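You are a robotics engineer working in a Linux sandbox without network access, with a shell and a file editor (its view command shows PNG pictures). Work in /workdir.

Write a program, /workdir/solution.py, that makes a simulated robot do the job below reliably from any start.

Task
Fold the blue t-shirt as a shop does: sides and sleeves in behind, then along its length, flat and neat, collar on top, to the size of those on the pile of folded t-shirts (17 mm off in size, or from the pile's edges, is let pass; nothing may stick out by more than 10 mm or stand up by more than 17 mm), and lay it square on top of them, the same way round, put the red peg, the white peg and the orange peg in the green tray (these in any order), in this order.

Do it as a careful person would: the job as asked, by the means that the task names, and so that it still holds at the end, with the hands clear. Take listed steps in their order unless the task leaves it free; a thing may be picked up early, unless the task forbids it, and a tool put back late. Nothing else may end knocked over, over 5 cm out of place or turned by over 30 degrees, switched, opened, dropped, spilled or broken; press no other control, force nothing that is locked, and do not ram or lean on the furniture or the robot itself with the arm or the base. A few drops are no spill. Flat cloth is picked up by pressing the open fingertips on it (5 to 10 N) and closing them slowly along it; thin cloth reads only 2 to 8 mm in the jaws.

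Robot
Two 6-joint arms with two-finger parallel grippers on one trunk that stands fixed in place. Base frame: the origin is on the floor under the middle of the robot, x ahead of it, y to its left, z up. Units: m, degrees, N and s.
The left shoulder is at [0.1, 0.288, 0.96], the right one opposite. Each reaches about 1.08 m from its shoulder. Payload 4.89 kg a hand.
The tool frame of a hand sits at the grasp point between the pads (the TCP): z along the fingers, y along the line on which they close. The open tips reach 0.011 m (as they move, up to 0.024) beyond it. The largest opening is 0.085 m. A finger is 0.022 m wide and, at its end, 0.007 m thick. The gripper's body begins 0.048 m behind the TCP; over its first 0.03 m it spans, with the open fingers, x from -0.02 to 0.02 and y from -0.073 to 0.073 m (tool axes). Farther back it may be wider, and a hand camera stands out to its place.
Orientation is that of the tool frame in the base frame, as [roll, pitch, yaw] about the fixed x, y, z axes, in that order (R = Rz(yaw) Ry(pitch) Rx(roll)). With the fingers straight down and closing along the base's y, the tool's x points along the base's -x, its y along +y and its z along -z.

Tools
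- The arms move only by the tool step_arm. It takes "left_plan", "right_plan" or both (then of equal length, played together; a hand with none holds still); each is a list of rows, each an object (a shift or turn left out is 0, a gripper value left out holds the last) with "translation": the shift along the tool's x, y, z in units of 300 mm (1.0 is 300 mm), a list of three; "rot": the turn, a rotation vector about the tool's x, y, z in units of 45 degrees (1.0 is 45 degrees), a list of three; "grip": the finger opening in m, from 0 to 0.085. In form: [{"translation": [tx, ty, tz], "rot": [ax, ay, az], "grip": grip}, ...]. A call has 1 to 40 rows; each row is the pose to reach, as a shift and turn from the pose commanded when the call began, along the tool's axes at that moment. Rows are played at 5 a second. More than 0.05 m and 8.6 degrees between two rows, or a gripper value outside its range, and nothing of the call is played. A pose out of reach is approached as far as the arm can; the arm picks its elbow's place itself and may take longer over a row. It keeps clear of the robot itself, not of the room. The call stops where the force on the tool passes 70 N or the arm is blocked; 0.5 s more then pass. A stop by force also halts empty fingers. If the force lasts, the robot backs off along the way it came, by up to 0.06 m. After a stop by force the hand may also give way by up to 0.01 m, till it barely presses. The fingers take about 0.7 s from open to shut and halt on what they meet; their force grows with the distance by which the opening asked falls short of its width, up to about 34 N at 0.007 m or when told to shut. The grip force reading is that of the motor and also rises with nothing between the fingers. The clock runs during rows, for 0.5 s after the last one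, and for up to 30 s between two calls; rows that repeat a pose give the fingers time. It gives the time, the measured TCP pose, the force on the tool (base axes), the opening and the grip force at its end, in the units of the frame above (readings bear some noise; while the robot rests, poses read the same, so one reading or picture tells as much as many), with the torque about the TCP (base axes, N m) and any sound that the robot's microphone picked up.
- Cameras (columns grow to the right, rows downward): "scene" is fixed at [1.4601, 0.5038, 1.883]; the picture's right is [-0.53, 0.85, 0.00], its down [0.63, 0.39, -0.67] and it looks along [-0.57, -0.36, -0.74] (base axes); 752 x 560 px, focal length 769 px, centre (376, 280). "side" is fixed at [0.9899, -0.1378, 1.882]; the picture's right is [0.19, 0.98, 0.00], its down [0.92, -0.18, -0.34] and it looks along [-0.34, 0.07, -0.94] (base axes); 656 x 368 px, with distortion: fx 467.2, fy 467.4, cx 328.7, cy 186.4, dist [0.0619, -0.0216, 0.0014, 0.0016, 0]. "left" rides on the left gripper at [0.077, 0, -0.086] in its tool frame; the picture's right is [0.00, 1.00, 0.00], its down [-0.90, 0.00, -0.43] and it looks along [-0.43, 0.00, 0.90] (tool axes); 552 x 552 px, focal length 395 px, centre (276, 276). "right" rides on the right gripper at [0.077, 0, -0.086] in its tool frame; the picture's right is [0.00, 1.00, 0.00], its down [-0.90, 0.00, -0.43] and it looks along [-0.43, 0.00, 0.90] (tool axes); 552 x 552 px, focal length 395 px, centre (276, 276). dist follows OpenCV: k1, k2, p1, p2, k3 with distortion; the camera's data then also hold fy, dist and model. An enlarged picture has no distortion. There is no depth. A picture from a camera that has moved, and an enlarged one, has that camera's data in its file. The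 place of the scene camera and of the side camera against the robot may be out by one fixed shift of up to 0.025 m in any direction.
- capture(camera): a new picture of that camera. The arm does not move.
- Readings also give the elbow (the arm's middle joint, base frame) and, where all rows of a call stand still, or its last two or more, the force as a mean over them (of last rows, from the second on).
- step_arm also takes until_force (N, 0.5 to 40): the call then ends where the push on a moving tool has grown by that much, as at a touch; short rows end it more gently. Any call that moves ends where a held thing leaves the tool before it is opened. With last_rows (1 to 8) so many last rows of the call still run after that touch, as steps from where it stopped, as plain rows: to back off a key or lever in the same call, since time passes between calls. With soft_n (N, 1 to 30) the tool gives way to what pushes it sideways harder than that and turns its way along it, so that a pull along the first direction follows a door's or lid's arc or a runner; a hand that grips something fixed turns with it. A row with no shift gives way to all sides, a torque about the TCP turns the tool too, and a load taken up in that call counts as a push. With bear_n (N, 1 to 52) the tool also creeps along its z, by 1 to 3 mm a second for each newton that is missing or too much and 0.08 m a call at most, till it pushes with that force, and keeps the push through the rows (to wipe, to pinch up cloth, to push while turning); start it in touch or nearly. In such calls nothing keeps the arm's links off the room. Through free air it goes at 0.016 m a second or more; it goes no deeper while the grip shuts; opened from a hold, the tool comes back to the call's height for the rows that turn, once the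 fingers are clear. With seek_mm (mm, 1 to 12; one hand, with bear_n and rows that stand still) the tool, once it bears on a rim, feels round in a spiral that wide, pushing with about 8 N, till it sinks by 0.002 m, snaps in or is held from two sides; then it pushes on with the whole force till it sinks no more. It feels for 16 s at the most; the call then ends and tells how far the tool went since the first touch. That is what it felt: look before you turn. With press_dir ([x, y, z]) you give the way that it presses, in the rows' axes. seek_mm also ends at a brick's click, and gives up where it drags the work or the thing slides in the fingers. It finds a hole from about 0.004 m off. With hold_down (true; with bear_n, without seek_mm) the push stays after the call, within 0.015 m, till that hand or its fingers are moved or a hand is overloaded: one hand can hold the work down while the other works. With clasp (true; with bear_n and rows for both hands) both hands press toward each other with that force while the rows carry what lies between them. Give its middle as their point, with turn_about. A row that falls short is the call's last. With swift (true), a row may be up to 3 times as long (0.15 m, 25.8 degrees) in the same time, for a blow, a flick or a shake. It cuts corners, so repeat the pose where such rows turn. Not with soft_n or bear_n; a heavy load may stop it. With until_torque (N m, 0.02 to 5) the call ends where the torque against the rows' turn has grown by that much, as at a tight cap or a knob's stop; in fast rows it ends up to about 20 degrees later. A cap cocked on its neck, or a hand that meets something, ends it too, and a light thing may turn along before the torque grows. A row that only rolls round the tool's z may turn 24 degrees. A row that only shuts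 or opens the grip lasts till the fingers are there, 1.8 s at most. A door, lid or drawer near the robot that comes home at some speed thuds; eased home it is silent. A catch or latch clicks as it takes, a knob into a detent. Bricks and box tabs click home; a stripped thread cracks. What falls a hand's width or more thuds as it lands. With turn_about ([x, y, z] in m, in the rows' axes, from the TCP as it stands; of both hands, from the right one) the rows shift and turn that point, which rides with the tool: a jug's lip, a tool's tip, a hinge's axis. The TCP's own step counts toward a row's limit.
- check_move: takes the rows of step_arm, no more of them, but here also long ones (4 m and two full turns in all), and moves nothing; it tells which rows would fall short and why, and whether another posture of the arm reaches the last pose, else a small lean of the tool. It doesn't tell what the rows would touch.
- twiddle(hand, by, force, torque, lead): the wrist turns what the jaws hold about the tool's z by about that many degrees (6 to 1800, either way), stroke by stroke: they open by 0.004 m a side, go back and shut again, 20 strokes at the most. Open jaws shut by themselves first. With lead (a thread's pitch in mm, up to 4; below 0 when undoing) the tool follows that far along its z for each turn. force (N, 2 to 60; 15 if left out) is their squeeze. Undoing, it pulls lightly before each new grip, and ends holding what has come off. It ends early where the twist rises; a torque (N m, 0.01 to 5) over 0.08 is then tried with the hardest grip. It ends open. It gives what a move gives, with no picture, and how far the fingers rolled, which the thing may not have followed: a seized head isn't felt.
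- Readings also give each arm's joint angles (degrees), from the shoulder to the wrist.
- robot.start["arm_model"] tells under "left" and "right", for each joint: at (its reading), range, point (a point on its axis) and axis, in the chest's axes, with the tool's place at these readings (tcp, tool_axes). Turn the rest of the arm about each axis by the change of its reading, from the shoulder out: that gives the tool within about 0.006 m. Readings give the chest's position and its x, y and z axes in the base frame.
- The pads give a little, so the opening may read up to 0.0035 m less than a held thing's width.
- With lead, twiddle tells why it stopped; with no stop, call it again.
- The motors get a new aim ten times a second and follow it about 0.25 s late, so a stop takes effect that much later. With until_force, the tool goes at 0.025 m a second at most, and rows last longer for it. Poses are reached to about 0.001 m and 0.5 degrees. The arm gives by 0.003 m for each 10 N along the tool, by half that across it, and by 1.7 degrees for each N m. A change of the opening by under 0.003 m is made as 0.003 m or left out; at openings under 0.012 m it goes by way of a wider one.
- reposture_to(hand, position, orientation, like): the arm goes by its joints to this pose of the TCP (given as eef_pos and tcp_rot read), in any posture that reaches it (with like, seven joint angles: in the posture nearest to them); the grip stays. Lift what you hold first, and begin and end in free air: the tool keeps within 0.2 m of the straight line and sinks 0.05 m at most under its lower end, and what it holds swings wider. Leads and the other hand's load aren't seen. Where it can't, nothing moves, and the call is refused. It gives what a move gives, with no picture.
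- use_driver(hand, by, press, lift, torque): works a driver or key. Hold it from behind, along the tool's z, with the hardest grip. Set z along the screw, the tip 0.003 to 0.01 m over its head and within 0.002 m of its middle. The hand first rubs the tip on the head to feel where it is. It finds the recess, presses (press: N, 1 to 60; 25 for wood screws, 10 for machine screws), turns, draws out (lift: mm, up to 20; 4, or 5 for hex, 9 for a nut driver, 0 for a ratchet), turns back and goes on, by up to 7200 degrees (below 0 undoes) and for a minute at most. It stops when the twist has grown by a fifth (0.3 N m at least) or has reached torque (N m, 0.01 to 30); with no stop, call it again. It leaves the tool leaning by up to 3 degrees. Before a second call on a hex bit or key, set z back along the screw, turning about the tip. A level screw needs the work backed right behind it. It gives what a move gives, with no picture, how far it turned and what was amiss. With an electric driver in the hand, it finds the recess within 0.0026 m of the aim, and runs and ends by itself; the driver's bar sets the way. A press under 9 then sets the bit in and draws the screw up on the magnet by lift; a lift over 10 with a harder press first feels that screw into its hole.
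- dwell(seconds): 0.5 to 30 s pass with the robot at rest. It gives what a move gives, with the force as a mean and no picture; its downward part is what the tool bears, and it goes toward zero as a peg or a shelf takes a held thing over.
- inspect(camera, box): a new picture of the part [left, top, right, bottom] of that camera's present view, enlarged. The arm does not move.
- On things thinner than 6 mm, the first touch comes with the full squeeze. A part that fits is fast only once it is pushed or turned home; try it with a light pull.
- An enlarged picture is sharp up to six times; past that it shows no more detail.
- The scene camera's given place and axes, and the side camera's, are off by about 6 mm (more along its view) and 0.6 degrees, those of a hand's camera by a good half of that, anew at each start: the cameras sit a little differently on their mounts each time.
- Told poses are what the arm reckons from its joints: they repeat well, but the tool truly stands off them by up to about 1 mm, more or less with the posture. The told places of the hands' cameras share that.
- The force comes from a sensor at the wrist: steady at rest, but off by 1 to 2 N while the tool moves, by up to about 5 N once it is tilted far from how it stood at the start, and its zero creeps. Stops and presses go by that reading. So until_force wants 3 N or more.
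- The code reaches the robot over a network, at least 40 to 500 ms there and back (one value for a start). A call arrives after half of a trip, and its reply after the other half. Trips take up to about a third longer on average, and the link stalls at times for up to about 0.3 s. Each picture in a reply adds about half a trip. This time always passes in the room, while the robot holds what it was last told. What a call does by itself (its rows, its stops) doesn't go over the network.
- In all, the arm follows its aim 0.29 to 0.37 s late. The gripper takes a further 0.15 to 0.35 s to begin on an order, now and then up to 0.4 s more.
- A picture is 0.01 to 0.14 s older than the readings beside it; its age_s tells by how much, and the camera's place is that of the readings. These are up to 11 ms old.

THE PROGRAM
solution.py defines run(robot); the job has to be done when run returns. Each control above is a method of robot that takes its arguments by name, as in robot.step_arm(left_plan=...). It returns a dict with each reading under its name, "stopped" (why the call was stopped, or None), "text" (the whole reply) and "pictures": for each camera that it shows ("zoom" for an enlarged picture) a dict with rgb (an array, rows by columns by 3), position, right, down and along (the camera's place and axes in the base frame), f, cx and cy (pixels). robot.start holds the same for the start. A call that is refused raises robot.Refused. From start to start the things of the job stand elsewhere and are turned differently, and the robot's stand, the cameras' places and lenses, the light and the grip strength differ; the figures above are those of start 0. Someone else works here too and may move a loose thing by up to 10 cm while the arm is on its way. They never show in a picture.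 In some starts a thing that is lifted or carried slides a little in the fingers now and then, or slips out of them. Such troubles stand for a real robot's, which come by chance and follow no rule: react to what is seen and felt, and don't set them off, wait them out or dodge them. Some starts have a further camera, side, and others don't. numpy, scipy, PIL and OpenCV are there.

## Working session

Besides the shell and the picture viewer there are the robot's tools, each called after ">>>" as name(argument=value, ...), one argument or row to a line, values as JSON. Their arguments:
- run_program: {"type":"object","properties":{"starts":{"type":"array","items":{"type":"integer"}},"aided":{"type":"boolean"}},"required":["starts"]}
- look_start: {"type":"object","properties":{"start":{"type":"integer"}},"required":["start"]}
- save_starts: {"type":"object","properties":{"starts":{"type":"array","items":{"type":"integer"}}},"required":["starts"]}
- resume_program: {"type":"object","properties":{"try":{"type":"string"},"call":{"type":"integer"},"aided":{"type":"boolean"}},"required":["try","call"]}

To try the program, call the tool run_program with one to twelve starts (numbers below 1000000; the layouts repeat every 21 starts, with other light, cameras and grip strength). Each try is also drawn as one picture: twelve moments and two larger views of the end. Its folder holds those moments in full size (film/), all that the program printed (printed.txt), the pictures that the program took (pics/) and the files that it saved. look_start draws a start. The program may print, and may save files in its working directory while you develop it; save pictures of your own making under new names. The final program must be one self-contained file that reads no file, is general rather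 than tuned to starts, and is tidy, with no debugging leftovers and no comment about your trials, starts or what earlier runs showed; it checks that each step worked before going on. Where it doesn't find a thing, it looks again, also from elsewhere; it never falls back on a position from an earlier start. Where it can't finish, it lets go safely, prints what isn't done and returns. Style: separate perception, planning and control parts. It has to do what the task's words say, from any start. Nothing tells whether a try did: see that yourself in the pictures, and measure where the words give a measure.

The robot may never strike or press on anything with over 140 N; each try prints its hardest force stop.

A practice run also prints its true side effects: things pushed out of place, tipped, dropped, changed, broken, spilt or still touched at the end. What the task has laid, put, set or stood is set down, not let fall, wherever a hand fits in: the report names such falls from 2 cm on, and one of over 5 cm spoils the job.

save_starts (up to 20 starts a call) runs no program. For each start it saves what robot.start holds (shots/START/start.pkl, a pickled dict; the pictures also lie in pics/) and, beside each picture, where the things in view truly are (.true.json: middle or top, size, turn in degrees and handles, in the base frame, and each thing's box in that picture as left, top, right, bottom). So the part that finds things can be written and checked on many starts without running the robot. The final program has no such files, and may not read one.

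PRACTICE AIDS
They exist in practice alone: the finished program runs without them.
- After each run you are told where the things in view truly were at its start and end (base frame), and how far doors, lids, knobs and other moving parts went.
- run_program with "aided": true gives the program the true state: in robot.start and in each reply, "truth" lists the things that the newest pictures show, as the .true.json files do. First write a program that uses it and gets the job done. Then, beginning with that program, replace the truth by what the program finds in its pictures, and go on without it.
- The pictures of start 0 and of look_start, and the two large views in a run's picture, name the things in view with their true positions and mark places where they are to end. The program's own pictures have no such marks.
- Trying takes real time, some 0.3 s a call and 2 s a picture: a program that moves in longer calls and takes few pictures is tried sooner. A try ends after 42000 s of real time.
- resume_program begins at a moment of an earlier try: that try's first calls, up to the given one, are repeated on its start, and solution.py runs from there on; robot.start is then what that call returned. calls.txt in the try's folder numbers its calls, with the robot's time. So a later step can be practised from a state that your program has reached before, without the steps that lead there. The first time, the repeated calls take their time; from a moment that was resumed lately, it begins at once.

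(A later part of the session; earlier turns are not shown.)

View /workdir/tmp/a.png

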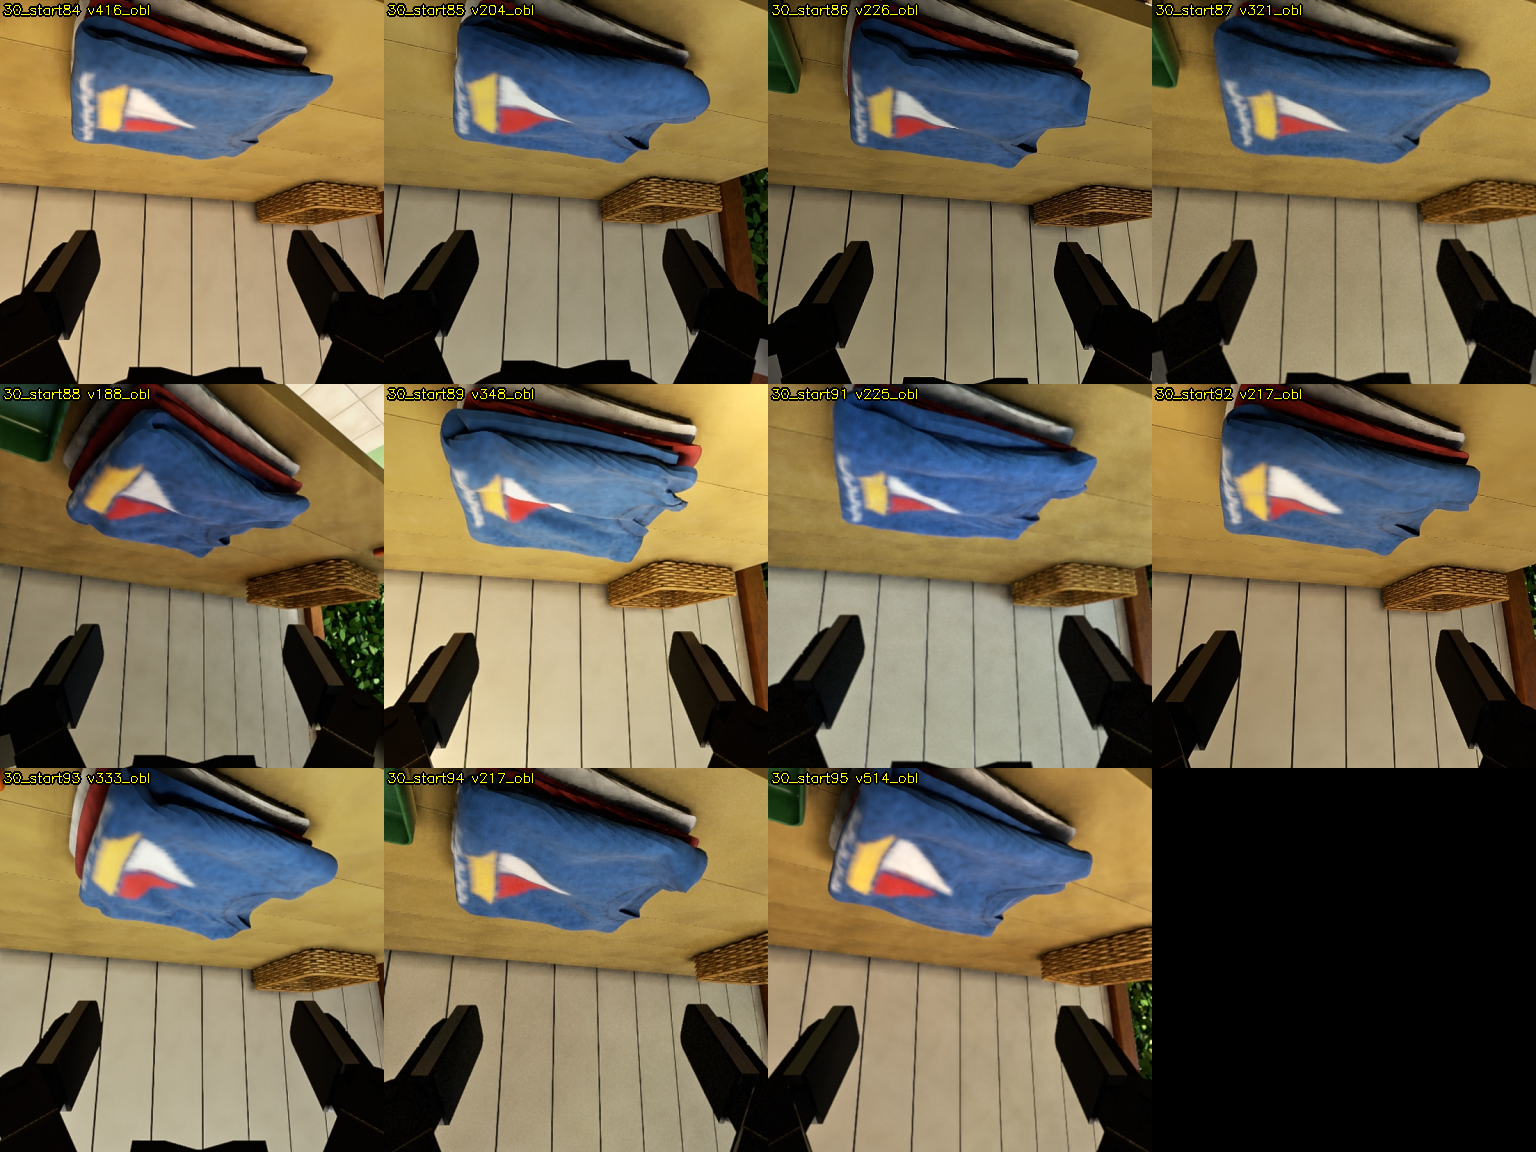

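View /workdir/tmp/b.png

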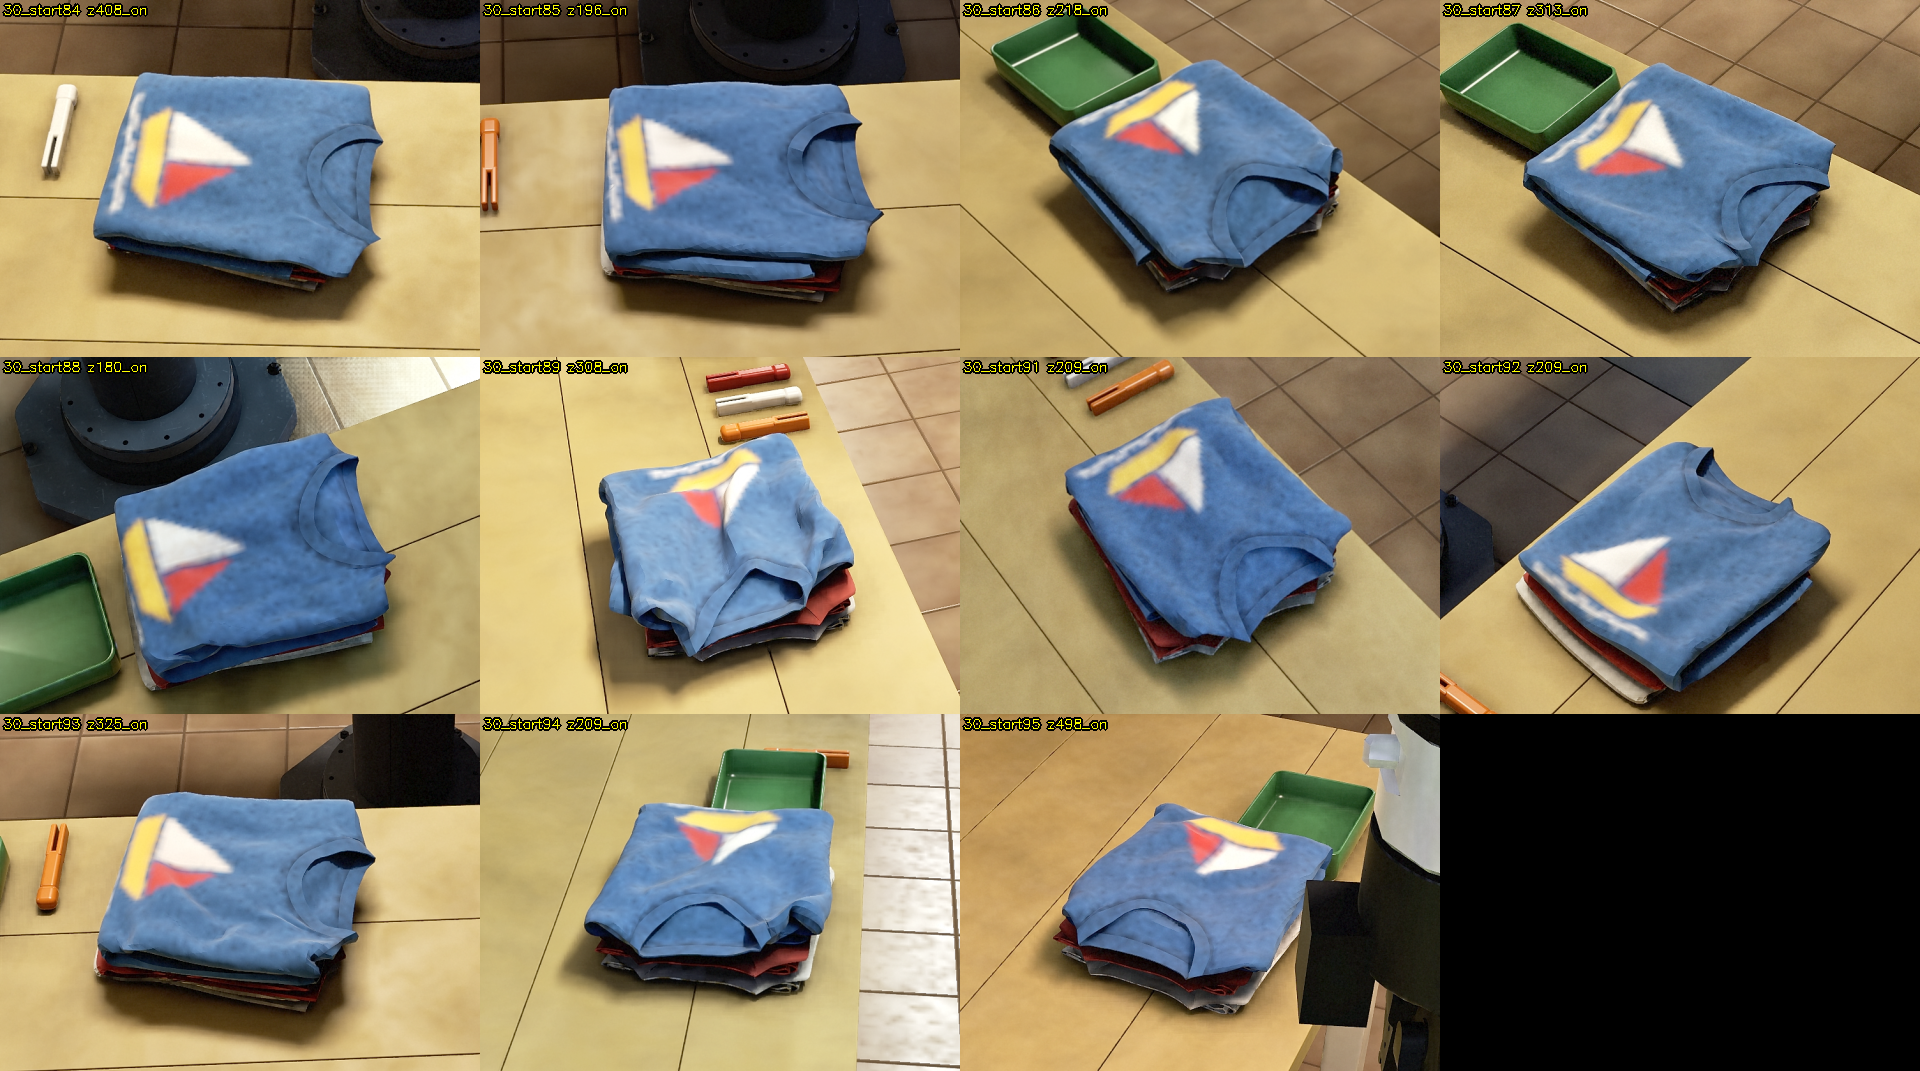

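```bash
cd /workdir && wc -l src/*.py && cat src/d_arm.py && cat src/g_run.py
```

```text
  152 src/a_geo.py
  505 src/b_see.py
  261 src/c_plan.py
  119 src/d_arm.py
  305 src/e_table.py
  469 src/f_shirt.py
   32 src/g_run.py
 1843 total


# ---------------------------------------------------------------------------
# Control
# ---------------------------------------------------------------------------

CREEP, SLOW, STEADY, QUICK = (0.005, 2), (0.02, 5), (0.045, 8), (0.09, 20)
ARM_GIVE = 0.0003


class Arms:
    """Both arms with their cameras, moved through waypoints; a pace is the most metres and degrees in a row."""

    def __init__(self, robot):
        self.robot, self.reply = robot, robot.start
        self.q = {hand: self.measured(hand, outward(hand, robot.start[hand + "_eef_pos"])) for hand in HANDS}
        self.gains = dict.fromkeys(HANDS, 1.0)
        self.asked = dict.fromkeys(HANDS, OPEN)

    def measured(self, hand, yaw_near):
        matrix = Rotation.from_euler("xyz", self.reply[hand + "_tcp_rot"], degrees=True).as_matrix()
        return pose_from_axes(self.reply[hand + "_eef_pos"] + PAD_END * matrix[:, 2], matrix, yaw_near)

    def opening(self, hand):
        return self.reply[hand + "_gripper_width"]

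    def holds(self, hand):
        """Whether the hand was told to close and has something between its fingers."""
        return self.asked[hand] < 0.02 and self.opening(hand) > self.asked[hand] + 0.0011

    def force(self, hand):
        return np.array(self.reply[hand + "_wrist_force"])

    def picture(self, hand):
        return self.robot.capture(camera=hand)["pictures"][hand]

    def look(self, hand):
        return View(self.picture(hand), self.gains[hand])

    def play(self, tracks, grip=None, **options):
        """Plays one pose a row for each hand; tells whether the rows ran to their end."""
        self.asked.update(grip or {})
        for first in range(0, len(next(iter(tracks.values()))), 40):
            rows = {hand: track[first:first + 40] for hand, track in tracks.items()}
            plans = {hand + "_plan": self.plan(hand, rows[hand], (grip or {}).get(hand)) for hand in rows}
            try:
                self.reply = self.robot.step_arm(**plans, **options)
            except self.robot.Refused as refusal:
                raise Trouble(f"a move was refused: {refusal}") from refusal
            reached = {hand: self.measured(hand, (rows[hand][-1][3] + self.q[hand][3]) / 2) for hand in rows}
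            complete = not self.reply["stopped"] and all(
                norm(q[:3] - rows[hand][-1][:3]) < 0.02 and angle_between(axes(q), axes(rows[hand][-1])) < 6
                for hand, q in reached.items())
            for hand, q in reached.items():
                drifted = norm(q[:3] - rows[hand][-1][:3]) > 0.004 and norm(self.force(hand)) < 7
                self.q[hand] = q if drifted or not complete or "bear_n" in options else np.array(rows[hand][-1])
            if not complete:
                if not self.reply["stopped"]: log('   SHORT', self.reply["text"][:400])  #dev
                return False
        return True

    def plan(self, hand, track, opening):
        start, matrix = tcp(self.q[hand]), axes(self.q[hand])
        return [{"translation": (matrix.T @ (tcp(q) - start) / 0.3).tolist(),
                 "rot": (Rotation.from_matrix(matrix.T @ axes(q)).as_rotvec(degrees=True) / 45).tolist(),
                 **({} if opening is None else {"grip": float(opening)})} for q in track]

    def move(self, ways, pace=QUICK, grip=None, gentle=False, rest=0, **options):
        """Moves each named hand through its waypoints, all in step; tells whether they got there."""
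        tracks, cost = {}, 1e-4
        for hand, way in ways.items():
            corners = np.vstack([self.q[hand], way])
            where = np.linspace(0, len(corners) - 1, 10 * len(corners) - 9)
            dense = np.stack([np.interp(where, np.arange(len(corners)), column) for column in corners.T], 1)
            track = np.array([dense[0]] + [within_reach(hand, q) for q in dense[1:]])
            matrices = [axes(q) for q in track]
            turns = [angle_between(*pair) for pair in zip(matrices[:-1], matrices[1:])]
            steps = np.linalg.norm(np.diff([tcp(q) for q in track], axis=0), axis=1)
            tracks[hand], cost = track, np.maximum(cost, np.maximum(steps / pace[0], np.array(turns) / pace[1]))
        progress = np.r_[0, np.cumsum(cost)]
        count = int(np.ceil(progress[-1] * (1.7 if gentle else 1)))
        share = np.arange(1, count + 1) / count
        if gentle:
            share -= 0.7 * np.sin(2 * np.pi * share) / (2 * np.pi)
        share = np.r_[share, np.ones(rest)] * progress[-1]
        if pace[0] > STEADY[0]:
            options["swift"] = True
        return self.play({hand: np.stack([np.interp(share, progress, column) for column in track.T], 1)
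                          for hand, track in tracks.items()}, grip, **options)

    def travel(self, goals, clear, grip=None):
        """Goes to the goals by way of the height `clear` or above; hands close together part sideways."""
        def raised(poses):
            close = len(poses) == 2 and norm(poses["left"][:3] - poses["right"][:3]) < 0.22
            return {hand: shifted(q, [0, 0.12 * SIDE[hand] * close], max(clear - q[2], 0)) for hand, q in poses.items()}

        if not self.move(through(raised({hand: self.q[hand] for hand in goals}), raised(goals), goals), QUICK, grip):
            raise Trouble(f"an arm was stopped on its way: {self.reply['stopped']}")

    def grip(self, openings):
        for _ in range(2):
            if self.play({hand: [self.q[hand]] for hand in openings}, openings):
                break

    def lower(self, goals, force=10):
        """Goes slowly to the goals; tells whether nothing was in the way."""
        return self.move(goals, SLOW, until_force=force)

    def lift(self, hands, height, grip=None):
        """Raises the hands and takes their poses anew, since pressing leaves them off their aim."""
        self.move({hand: shifted(self.q[hand], z=height) for hand in hands}, STEADY, grip, rest=1)
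        self.q.update({hand: self.measured(hand, self.q[hand][3]) for hand in hands})

    def feel_height(self, hand, depth):
        """Lowers the hand till it touches; gives the height of its pose at the first touch."""
        free = self.force(hand)[2]
        if self.move({hand: shifted(self.q[hand], z=-depth)}, (0.003, 2), until_force=4):
            raise Trouble("no surface was felt")
        return self.measured(hand, 0)[2] + 0.3 * ARM_GIVE * (self.force(hand)[2] - free)


def attempt(shirt, name, step, *arguments):
    """Does one step and leaves the hands empty and clear; tells whether it worked."""
    worked = True
    for action in (lambda: step(*arguments), shirt.put_down):
        try:
            action()
        except FAILURES as trouble:
            print(f"Not done: {name}; {trouble}.")
            log('NOT DONE', name, trouble)  #dev
            worked = False
    return worked


def run(robot):
    arms = Arms(robot)
    arms = spied(robot)  #dev
    try:
        table = Table(arms)
    except FAILURES as trouble:
        print(f"Nothing is done: {trouble}.")
        return
    shirt = Folding(table)
    attempt(shirt, "folding the t-shirt onto the pile", shirt.fold)
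    attempt(shirt, "putting the pile back", table.return_pile)
    attempt(shirt, "putting the basket back", table.return_basket)
    if not table.topped:
        print("Not done: the pegs, which come after the t-shirt.")
        return
    for colour, across in zip(table.pegs_in_turn(), TRAY_PLACES):
        attempt(shirt, f"putting the {colour} peg in the tray", table.put_in_tray, colour, across)
```

```bash
cd /workdir && cat src/e_table.py
```

```text
# ---------------------------------------------------------------------------
# The job: the table and its rigid things
# ---------------------------------------------------------------------------

PEG_COLOURS, TRAY_PLACES = ("red", "white", "orange"), (0.025, -0.025, 0.0)
USUAL_TABLE_HEIGHT = 0.74


class Table:
    """What stands on the table, and the moves that shift it."""

    def __init__(self, arms):
        self.arms, self.z = arms, USUAL_TABLE_HEIGHT
        self.pile = self.pile_home = self.basket_home = None
        self.topped = False
        pictures = self.scan(0.72)
        arms.gains = {hand: white_balance(pictures[hand]) for hand in HANDS}
        views = self.balanced(pictures)
        plan = self.overview(views)
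        self.top = find_table(plan)
        self.edge = self.top.low()[0]
        self.lane = self.edge + 0.07
        allowed = self.top.gap(plan.xy) < 0
        blue = find_patch(plan, is_blue(plan.rgb) & allowed)
        self.basket = self.locate("basket", blue, find_basket, BASKET_HEIGHT, 0.52)
        self.pile = self.locate("pile", find_patch(plan, colour_mask(plan, "red") & allowed), find_pile, PILE_HEIGHT)
        self.tray = self.search(views, find_tray, TRAY_HEIGHT) or self.locate("tray", None, find_tray, TRAY_HEIGHT)
        pegs = {colour: self.search(views, self.peg_finder(colour), PEG_HEIGHT) for colour in PEG_COLOURS}
        self.pegs = {colour: peg for colour, peg in pegs.items() if peg}
        self.feel_top()

    def standing(self, but=None):
        """The things on the table with their heights."""
        things = [(self.tray, TRAY_HEIGHT), (self.pile, PILE_HEIGHT + 0.04 * self.topped), (self.basket, BASKET_HEIGHT)]
        return [thing for thing in things + [(peg, PEG_HEIGHT) for peg in self.pegs.values()] if thing[0] is not but]

    def things(self, but=None):
        return [box for box, _ in self.standing(but)]

    def send(self, goals, grip=None):
        """Sends the named hands to their goals over the table; an idle hand makes room."""
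        idle = {hand: rest_pose(hand) for hand in HANDS if not self.arms.holds(hand)}
        if idle or goals:
            self.arms.travel(idle | goals, self.z + 0.16, grip)

    # Looking

    def scan(self, x):
        pictures = {hand: [] for hand in HANDS}
        hands = [hand for hand in HANDS if not self.arms.holds(hand)]
        for y in (0.4, 0.0, -0.4) if len(hands) == 2 else (0.0,):
            self.arms.travel({hand: pose([x, y + 0.4 * SIDE[hand]], 1.2, 0, (-10, 0)) for hand in hands}, 1.0,
                             dict.fromkeys(hands, OPEN))
            for hand in hands:
                self.arms.robot.tag = 'scan'  #dev
                pictures[hand].append(self.arms.picture(hand))
        return pictures

    def balanced(self, pictures):
        return [View(picture, self.arms.gains[hand]) for hand in HANDS for picture in pictures[hand]]

    def overview(self, views):
        return Plan(views, (0.93, 0), self.z, np.array([0.5, 1.3]), 0.003)

    def search(self, views, finder, height):
        """The best find in any of the views."""
        z = self.z + height - 0.004
        plans = [Plan([view], view.on_plane(view.centre, z), z, 0.45) for view in views]
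        return min((finder(plan, self.top.gap(plan.xy) < 0) for plan in plans), key=lambda found: found[1])[0]

    def view(self, hand, xy, z, distance, yaw=0):
        self.send({hand: look_pose(hand, [*xy, z], distance, yaw)}, {hand: OPEN})
        return self.arms.look(hand)

    def locate(self, name, xy, finder, height, distance=0.42, hand=None):
        """Finds a thing where it is expected, from farther off and from other sides, or anywhere on the table."""
        z = self.z + height - 0.004
        for row in (None, 0.66, 0.84):
            if row:
                box = self.search(self.balanced(self.scan(row)), finder, height)
                xy = box and box.origin
            for farther, yaw, half in () if xy is None else ((0, 0, 0.26), (0.12, 50, 0.36), (0.12, -50, 0.36)):
                self.arms.robot.tag = 'the_' + name.replace(' ', '_')  #dev
                view = self.view(hand if hand and not row else self.free_hand(xy), xy, z, distance + farther, yaw)
                plan = Plan([view], xy, z, half, 0.0015)
                box = finder(plan, self.top.gap(plan.xy) < 0)[0]
                if box:
                    log('   found', name, box.origin, round(box.angle, 1))  #dev
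                    return box
        raise Trouble(f"the {name} was not found")

    def free_hand(self, xy):
        hand = nearer_hand(xy)
        return OTHER[hand] if self.arms.holds(hand) else hand

    def peg_finder(self, colour):
        return lambda plan, allowed: find_peg(plan, allowed & (self.pile.gap(plan.xy) > 0), colour)

    def see_peg(self, colour, hand=None):
        """Finds a peg, and notes those that lie right beside it."""
        def finder(plan, allowed):
            found = {other: self.peg_finder(other)(plan, allowed) for other in PEG_COLOURS}
            peg = found[colour][0]
            self.pegs.update({other: box for other, (box, miss) in found.items()
                              if peg and miss < 0.6 and other != colour and peg.gap(box.origin) < 0.05})
            return found[colour]

        xy = self.pegs[colour].origin if colour in self.pegs else None
        self.pegs[colour] = self.locate(f"{colour} peg", xy, finder, PEG_HEIGHT, 0.28, hand)
        return self.pegs[colour]

    def see_tray(self):
        self.tray = self.locate("tray", self.tray.origin, find_tray, TRAY_HEIGHT, 0.28)
        return self.tray

    def see_pile(self):
        def finder(plan, allowed):
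            if self.topped:
                return find_stack(plan, allowed, self.pile.angle)
            return find_pile(plan, allowed, angles_near(self.pile.angle, 60))

        self.pile = self.locate("pile", self.pile.origin, finder, PILE_HEIGHT + 0.014 * self.topped, 0.36)
        return self.pile

    def see_basket(self):
        def finder(plan, allowed):
            return find_basket(plan, allowed, self.basket.angle + np.arange(-44, 45, 2))

        self.basket = self.locate("basket", self.basket.origin, finder, BASKET_HEIGHT, 0.47, "left")
        return self.basket

    def free_spot(self):
        """A place that both hands reach and that is clear of everything."""
        spots = np.array([[self.edge + x, y] for x in (0.08, 0.14) for y in np.arange(-0.24, 0.25, 0.03)])
        room = np.min([box.gap(spots) for box in self.things()] + [0.04 - self.top.gap(spots)], axis=0)
        return spots[np.argmax(np.minimum(room, 0.11) - 0.05 * np.abs(spots[:, 1]))]

    def feel_top(self):
        start = tips_at(self.free_spot(), self.z + 0.04, 0, opening=0.04)
        hand = nearer_hand(start)
        self.send({hand: start}, {hand: 0.04})
        self.z += 0.04 + self.arms.feel_height(hand, 0.08) - start[2]
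        log('table z', self.z, hand)  #dev

    # Pegs

    def park_pegs(self, zone, side):
        """Takes the pegs out of a stretch of the table, beginning on that side."""
        for colour in sorted(self.pegs, key=lambda colour: -side * self.pegs[colour].origin[1]):
            peg = self.pegs[colour]
            if peg.high()[1] > zone[0] - 0.02 and peg.low()[1] < zone[1] + 0.02:
                spot = parking_spot(peg, self.lane, zone, self.things(but=peg), self.tray, self.top)
                with contextlib.suppress(*FAILURES):
                    self.move_peg(colour, lambda: spot, lambda peg: norm(peg.origin - spot.origin) < 0.025)

    def pegs_in_turn(self):
        """The pegs from right to left, so that each one is taken from the end of a row."""
        return sorted(PEG_COLOURS, key=lambda colour: self.pegs[colour].origin[1] if colour in self.pegs else np.inf)

    def put_in_tray(self, colour, across):
        def place():
            tray = self.see_tray()
            return Box(tray.place([across * np.sign(tray.across[0]), 0]), tray.angle, PEG_SIZE)

        def inside(peg):
            return self.tray.gap(peg.place([[0, 0.04], [0, -0.04]])).max() < -0.004

        self.move_peg(colour, place, inside, 0.004)

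    def move_peg(self, colour, place, arrived, floor=0.0):
        """Takes a peg to a place, by way of a spot that both hands reach if need be."""
        if colour not in self.pegs:
            self.see_peg(colour)
        blocked = False
        for _ in range(14):
            goal, peg = place(), self.pegs[colour]
            hand = next((hand for hand in ("right", "left") if grasp_poses(hand, [peg, goal], self.z, 0.04)),
                        nearer_hand(peg.origin))
            peg = self.see_peg(colour, hand)
            if arrived(peg):
                return
            shift = crowding(peg, self.standing(but=peg))
            blocked = shift != 0 and not blocked
            if blocked:
                self.slide_peg(hand, colour, shift)
                continue
            direct = grasp_poses(hand, [peg, goal], self.z + 0.003, 0.04)
            poses = direct or grasp_poses(hand, [peg, peg.moved(self.free_spot(), 0)], self.z + 0.003, 0.04)
            if poses:
                self.carry_peg(hand, colour, poses[0], shifted(poses[1], z=floor if direct else 0))
        raise Trouble(f"the {colour} peg could not be moved")

    def slide_peg(self, hand, colour, shift):
        """Slides a peg sideways under the open fingertips."""
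        peg, away = self.pegs[colour], outward(hand, self.pegs[colour].origin)
        yaw, aside = away + wrap(peg.angle + 90 - away, 180), 0.004 * np.sign(shift)
        log('   slide peg', colour, shift)  #dev
        self.slide(hand, [tips_at(peg.place([across, 0]), self.z + PEG_HEIGHT, yaw, opening=0.04)
                          for across in (aside, aside + shift)], 0.04, 4, 0.003)
        self.pegs[colour] = peg.moved(peg.place([shift, 0]))

    def carry_peg(self, hand, colour, start, goal):
        """Carries a peg low over the table and sets it down."""
        arms, peg = self.arms, self.pegs[colour]
        self.send({hand: shifted(start, z=0.045)}, {hand: 0.04})
        if not arms.lower({hand: start}):
            arms.lift([hand], 0.003)
        arms.grip({hand: 0.012})
        if arms.holds(hand):
            arms.move({hand: low_way(arms.q[hand], goal, self.lane, self.standing(but=peg))}, STEADY)
        if arms.holds(hand):
            arms.lower({hand: at_height(arms.q[hand], goal[2] - 0.002)}, 4)
        self.pegs[colour] = peg.moved(arms.q[hand][:2], arms.q[hand][3])
        arms.grip({hand: 0.025})
        arms.lift([hand], 0.05)

    # Pile and basket

    def slide(self, hand, poses, opening, force, step=0.015):
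        """Presses the open fingertips on a flat thing and takes it along through the poses."""
        self.send({hand: shifted(poses[0], z=0.04)}, {hand: opening})
        if not self.arms.lower({hand: shifted(poses[0], z=-0.02)}, 3):
            sunk = self.arms.q[hand][2] - poses[0][2] - force * ARM_GIVE
            self.arms.move({hand: [shifted(q, z=sunk) for q in [poses[0]] + poses]}, (step, 5), bear_n=force)
        self.arms.lift([hand], 0.05)

    def drag(self, boxes, height, force):
        first = nearer_hand((boxes[0].origin + boxes[-1].origin) / 2)
        for hand in (first, OTHER[first]):
            poses = drag_poses(hand, boxes, self.z + height)
            if poses:
                return self.slide(hand, poses, OPEN, force)
        raise Trouble("a thing lies out of reach")

    def move_pile(self, goal):
        """Drags the bare pile to its goal, round the tray."""
        lane = self.tray.high()[0] + 0.165
        for _ in range(4):
            pile = self.see_pile()
            self.pile_home = self.pile_home or pile
            askew = abs(wrap(pile.angle - goal.angle))
            if norm(pile.origin - goal.origin) < 0.015 and askew < 6:
                return
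            route = [pile, goal]
            if min(clearance(box, [self.tray]) for box in blended(route)) < 0.01 or askew > 40:
                route[1:1] = [pile.moved([max(pile.origin[0], lane), pile.origin[1]]),
                              goal.moved([lane, goal.origin[1]])]
            self.drag(route, PILE_HEIGHT, 15)
            self.pile = goal
        raise Trouble("the pile could not be moved")

    def return_pile(self):
        """Pushes the pile back by its sides, so that what lies on it is not touched."""
        def at_home(slack):
            return (norm(self.pile.origin - home.origin) < slack
                    and abs(wrap(self.pile.angle - home.angle)) < 650 * slack)

        home = self.pile_home or self.pile
        for slack in np.linspace(0.025, 0.04, 10):
            pile = self.see_pile()
            push = not at_home(slack) and plan_push(pile, home, self.things(but=pile), self.top, self.z + 0.002)
            log('   push', push and (push[0], push[1][-1].origin, push[1][-1].angle), pile.origin - home.origin, wrap(pile.angle - home.angle))  #dev
            if not push:
                break
            self.push_pile(*push)
        else:
            self.see_pile()
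        if not at_home(0.044):
            raise Trouble("the pile could not be pushed back")

    def push_pile(self, way, route):
        arms, hand, z, obstacles = self.arms, way[0], self.z + 0.002, self.things(but=self.pile)
        before = push_pose(self.pile, way, obstacles, z, PUSH_LEAD)
        self.send({hand: at_height(before, self.z + 0.1)}, {hand: OPEN})
        if arms.lower({hand: before}):
            arms.move({hand: [push_pose(box, way, obstacles, z) for box in route]}, SLOW, gentle=True)
            arms.move({hand: shifted(arms.q[hand], -0.012 * unit(route[-1].angle + way[1]))}, SLOW)
            self.pile = route[-1]
        arms.lift([hand], 0.08)

    def move_basket(self, goal, slack):
        """Slides the empty basket by its left wall."""
        arms, hand = self.arms, "left"
        for _ in range(4):
            basket = self.see_basket()
            self.basket_home = self.basket_home or basket
            if norm(basket.origin - goal.origin) < slack and abs(basket.angle - goal.angle) < 12:
                return
            poses = rim_poses(hand, [basket, goal], self.z + BASKET_HEIGHT - 0.025)
            if not poses:
                break
            self.send({hand: shifted(poses[0], z=0.05)}, {hand: 0.05})
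            if arms.lower({hand: poses[0]}):
                arms.grip({hand: 0})
                arms.move({hand: poses}, SLOW)
                arms.grip({hand: 0.04})
                self.basket = goal
            arms.lift([hand], 0.06)
        raise Trouble("the basket could not be moved")

    def return_basket(self):
        if self.basket_home:
            self.move_basket(self.basket_home, 0.02)
```

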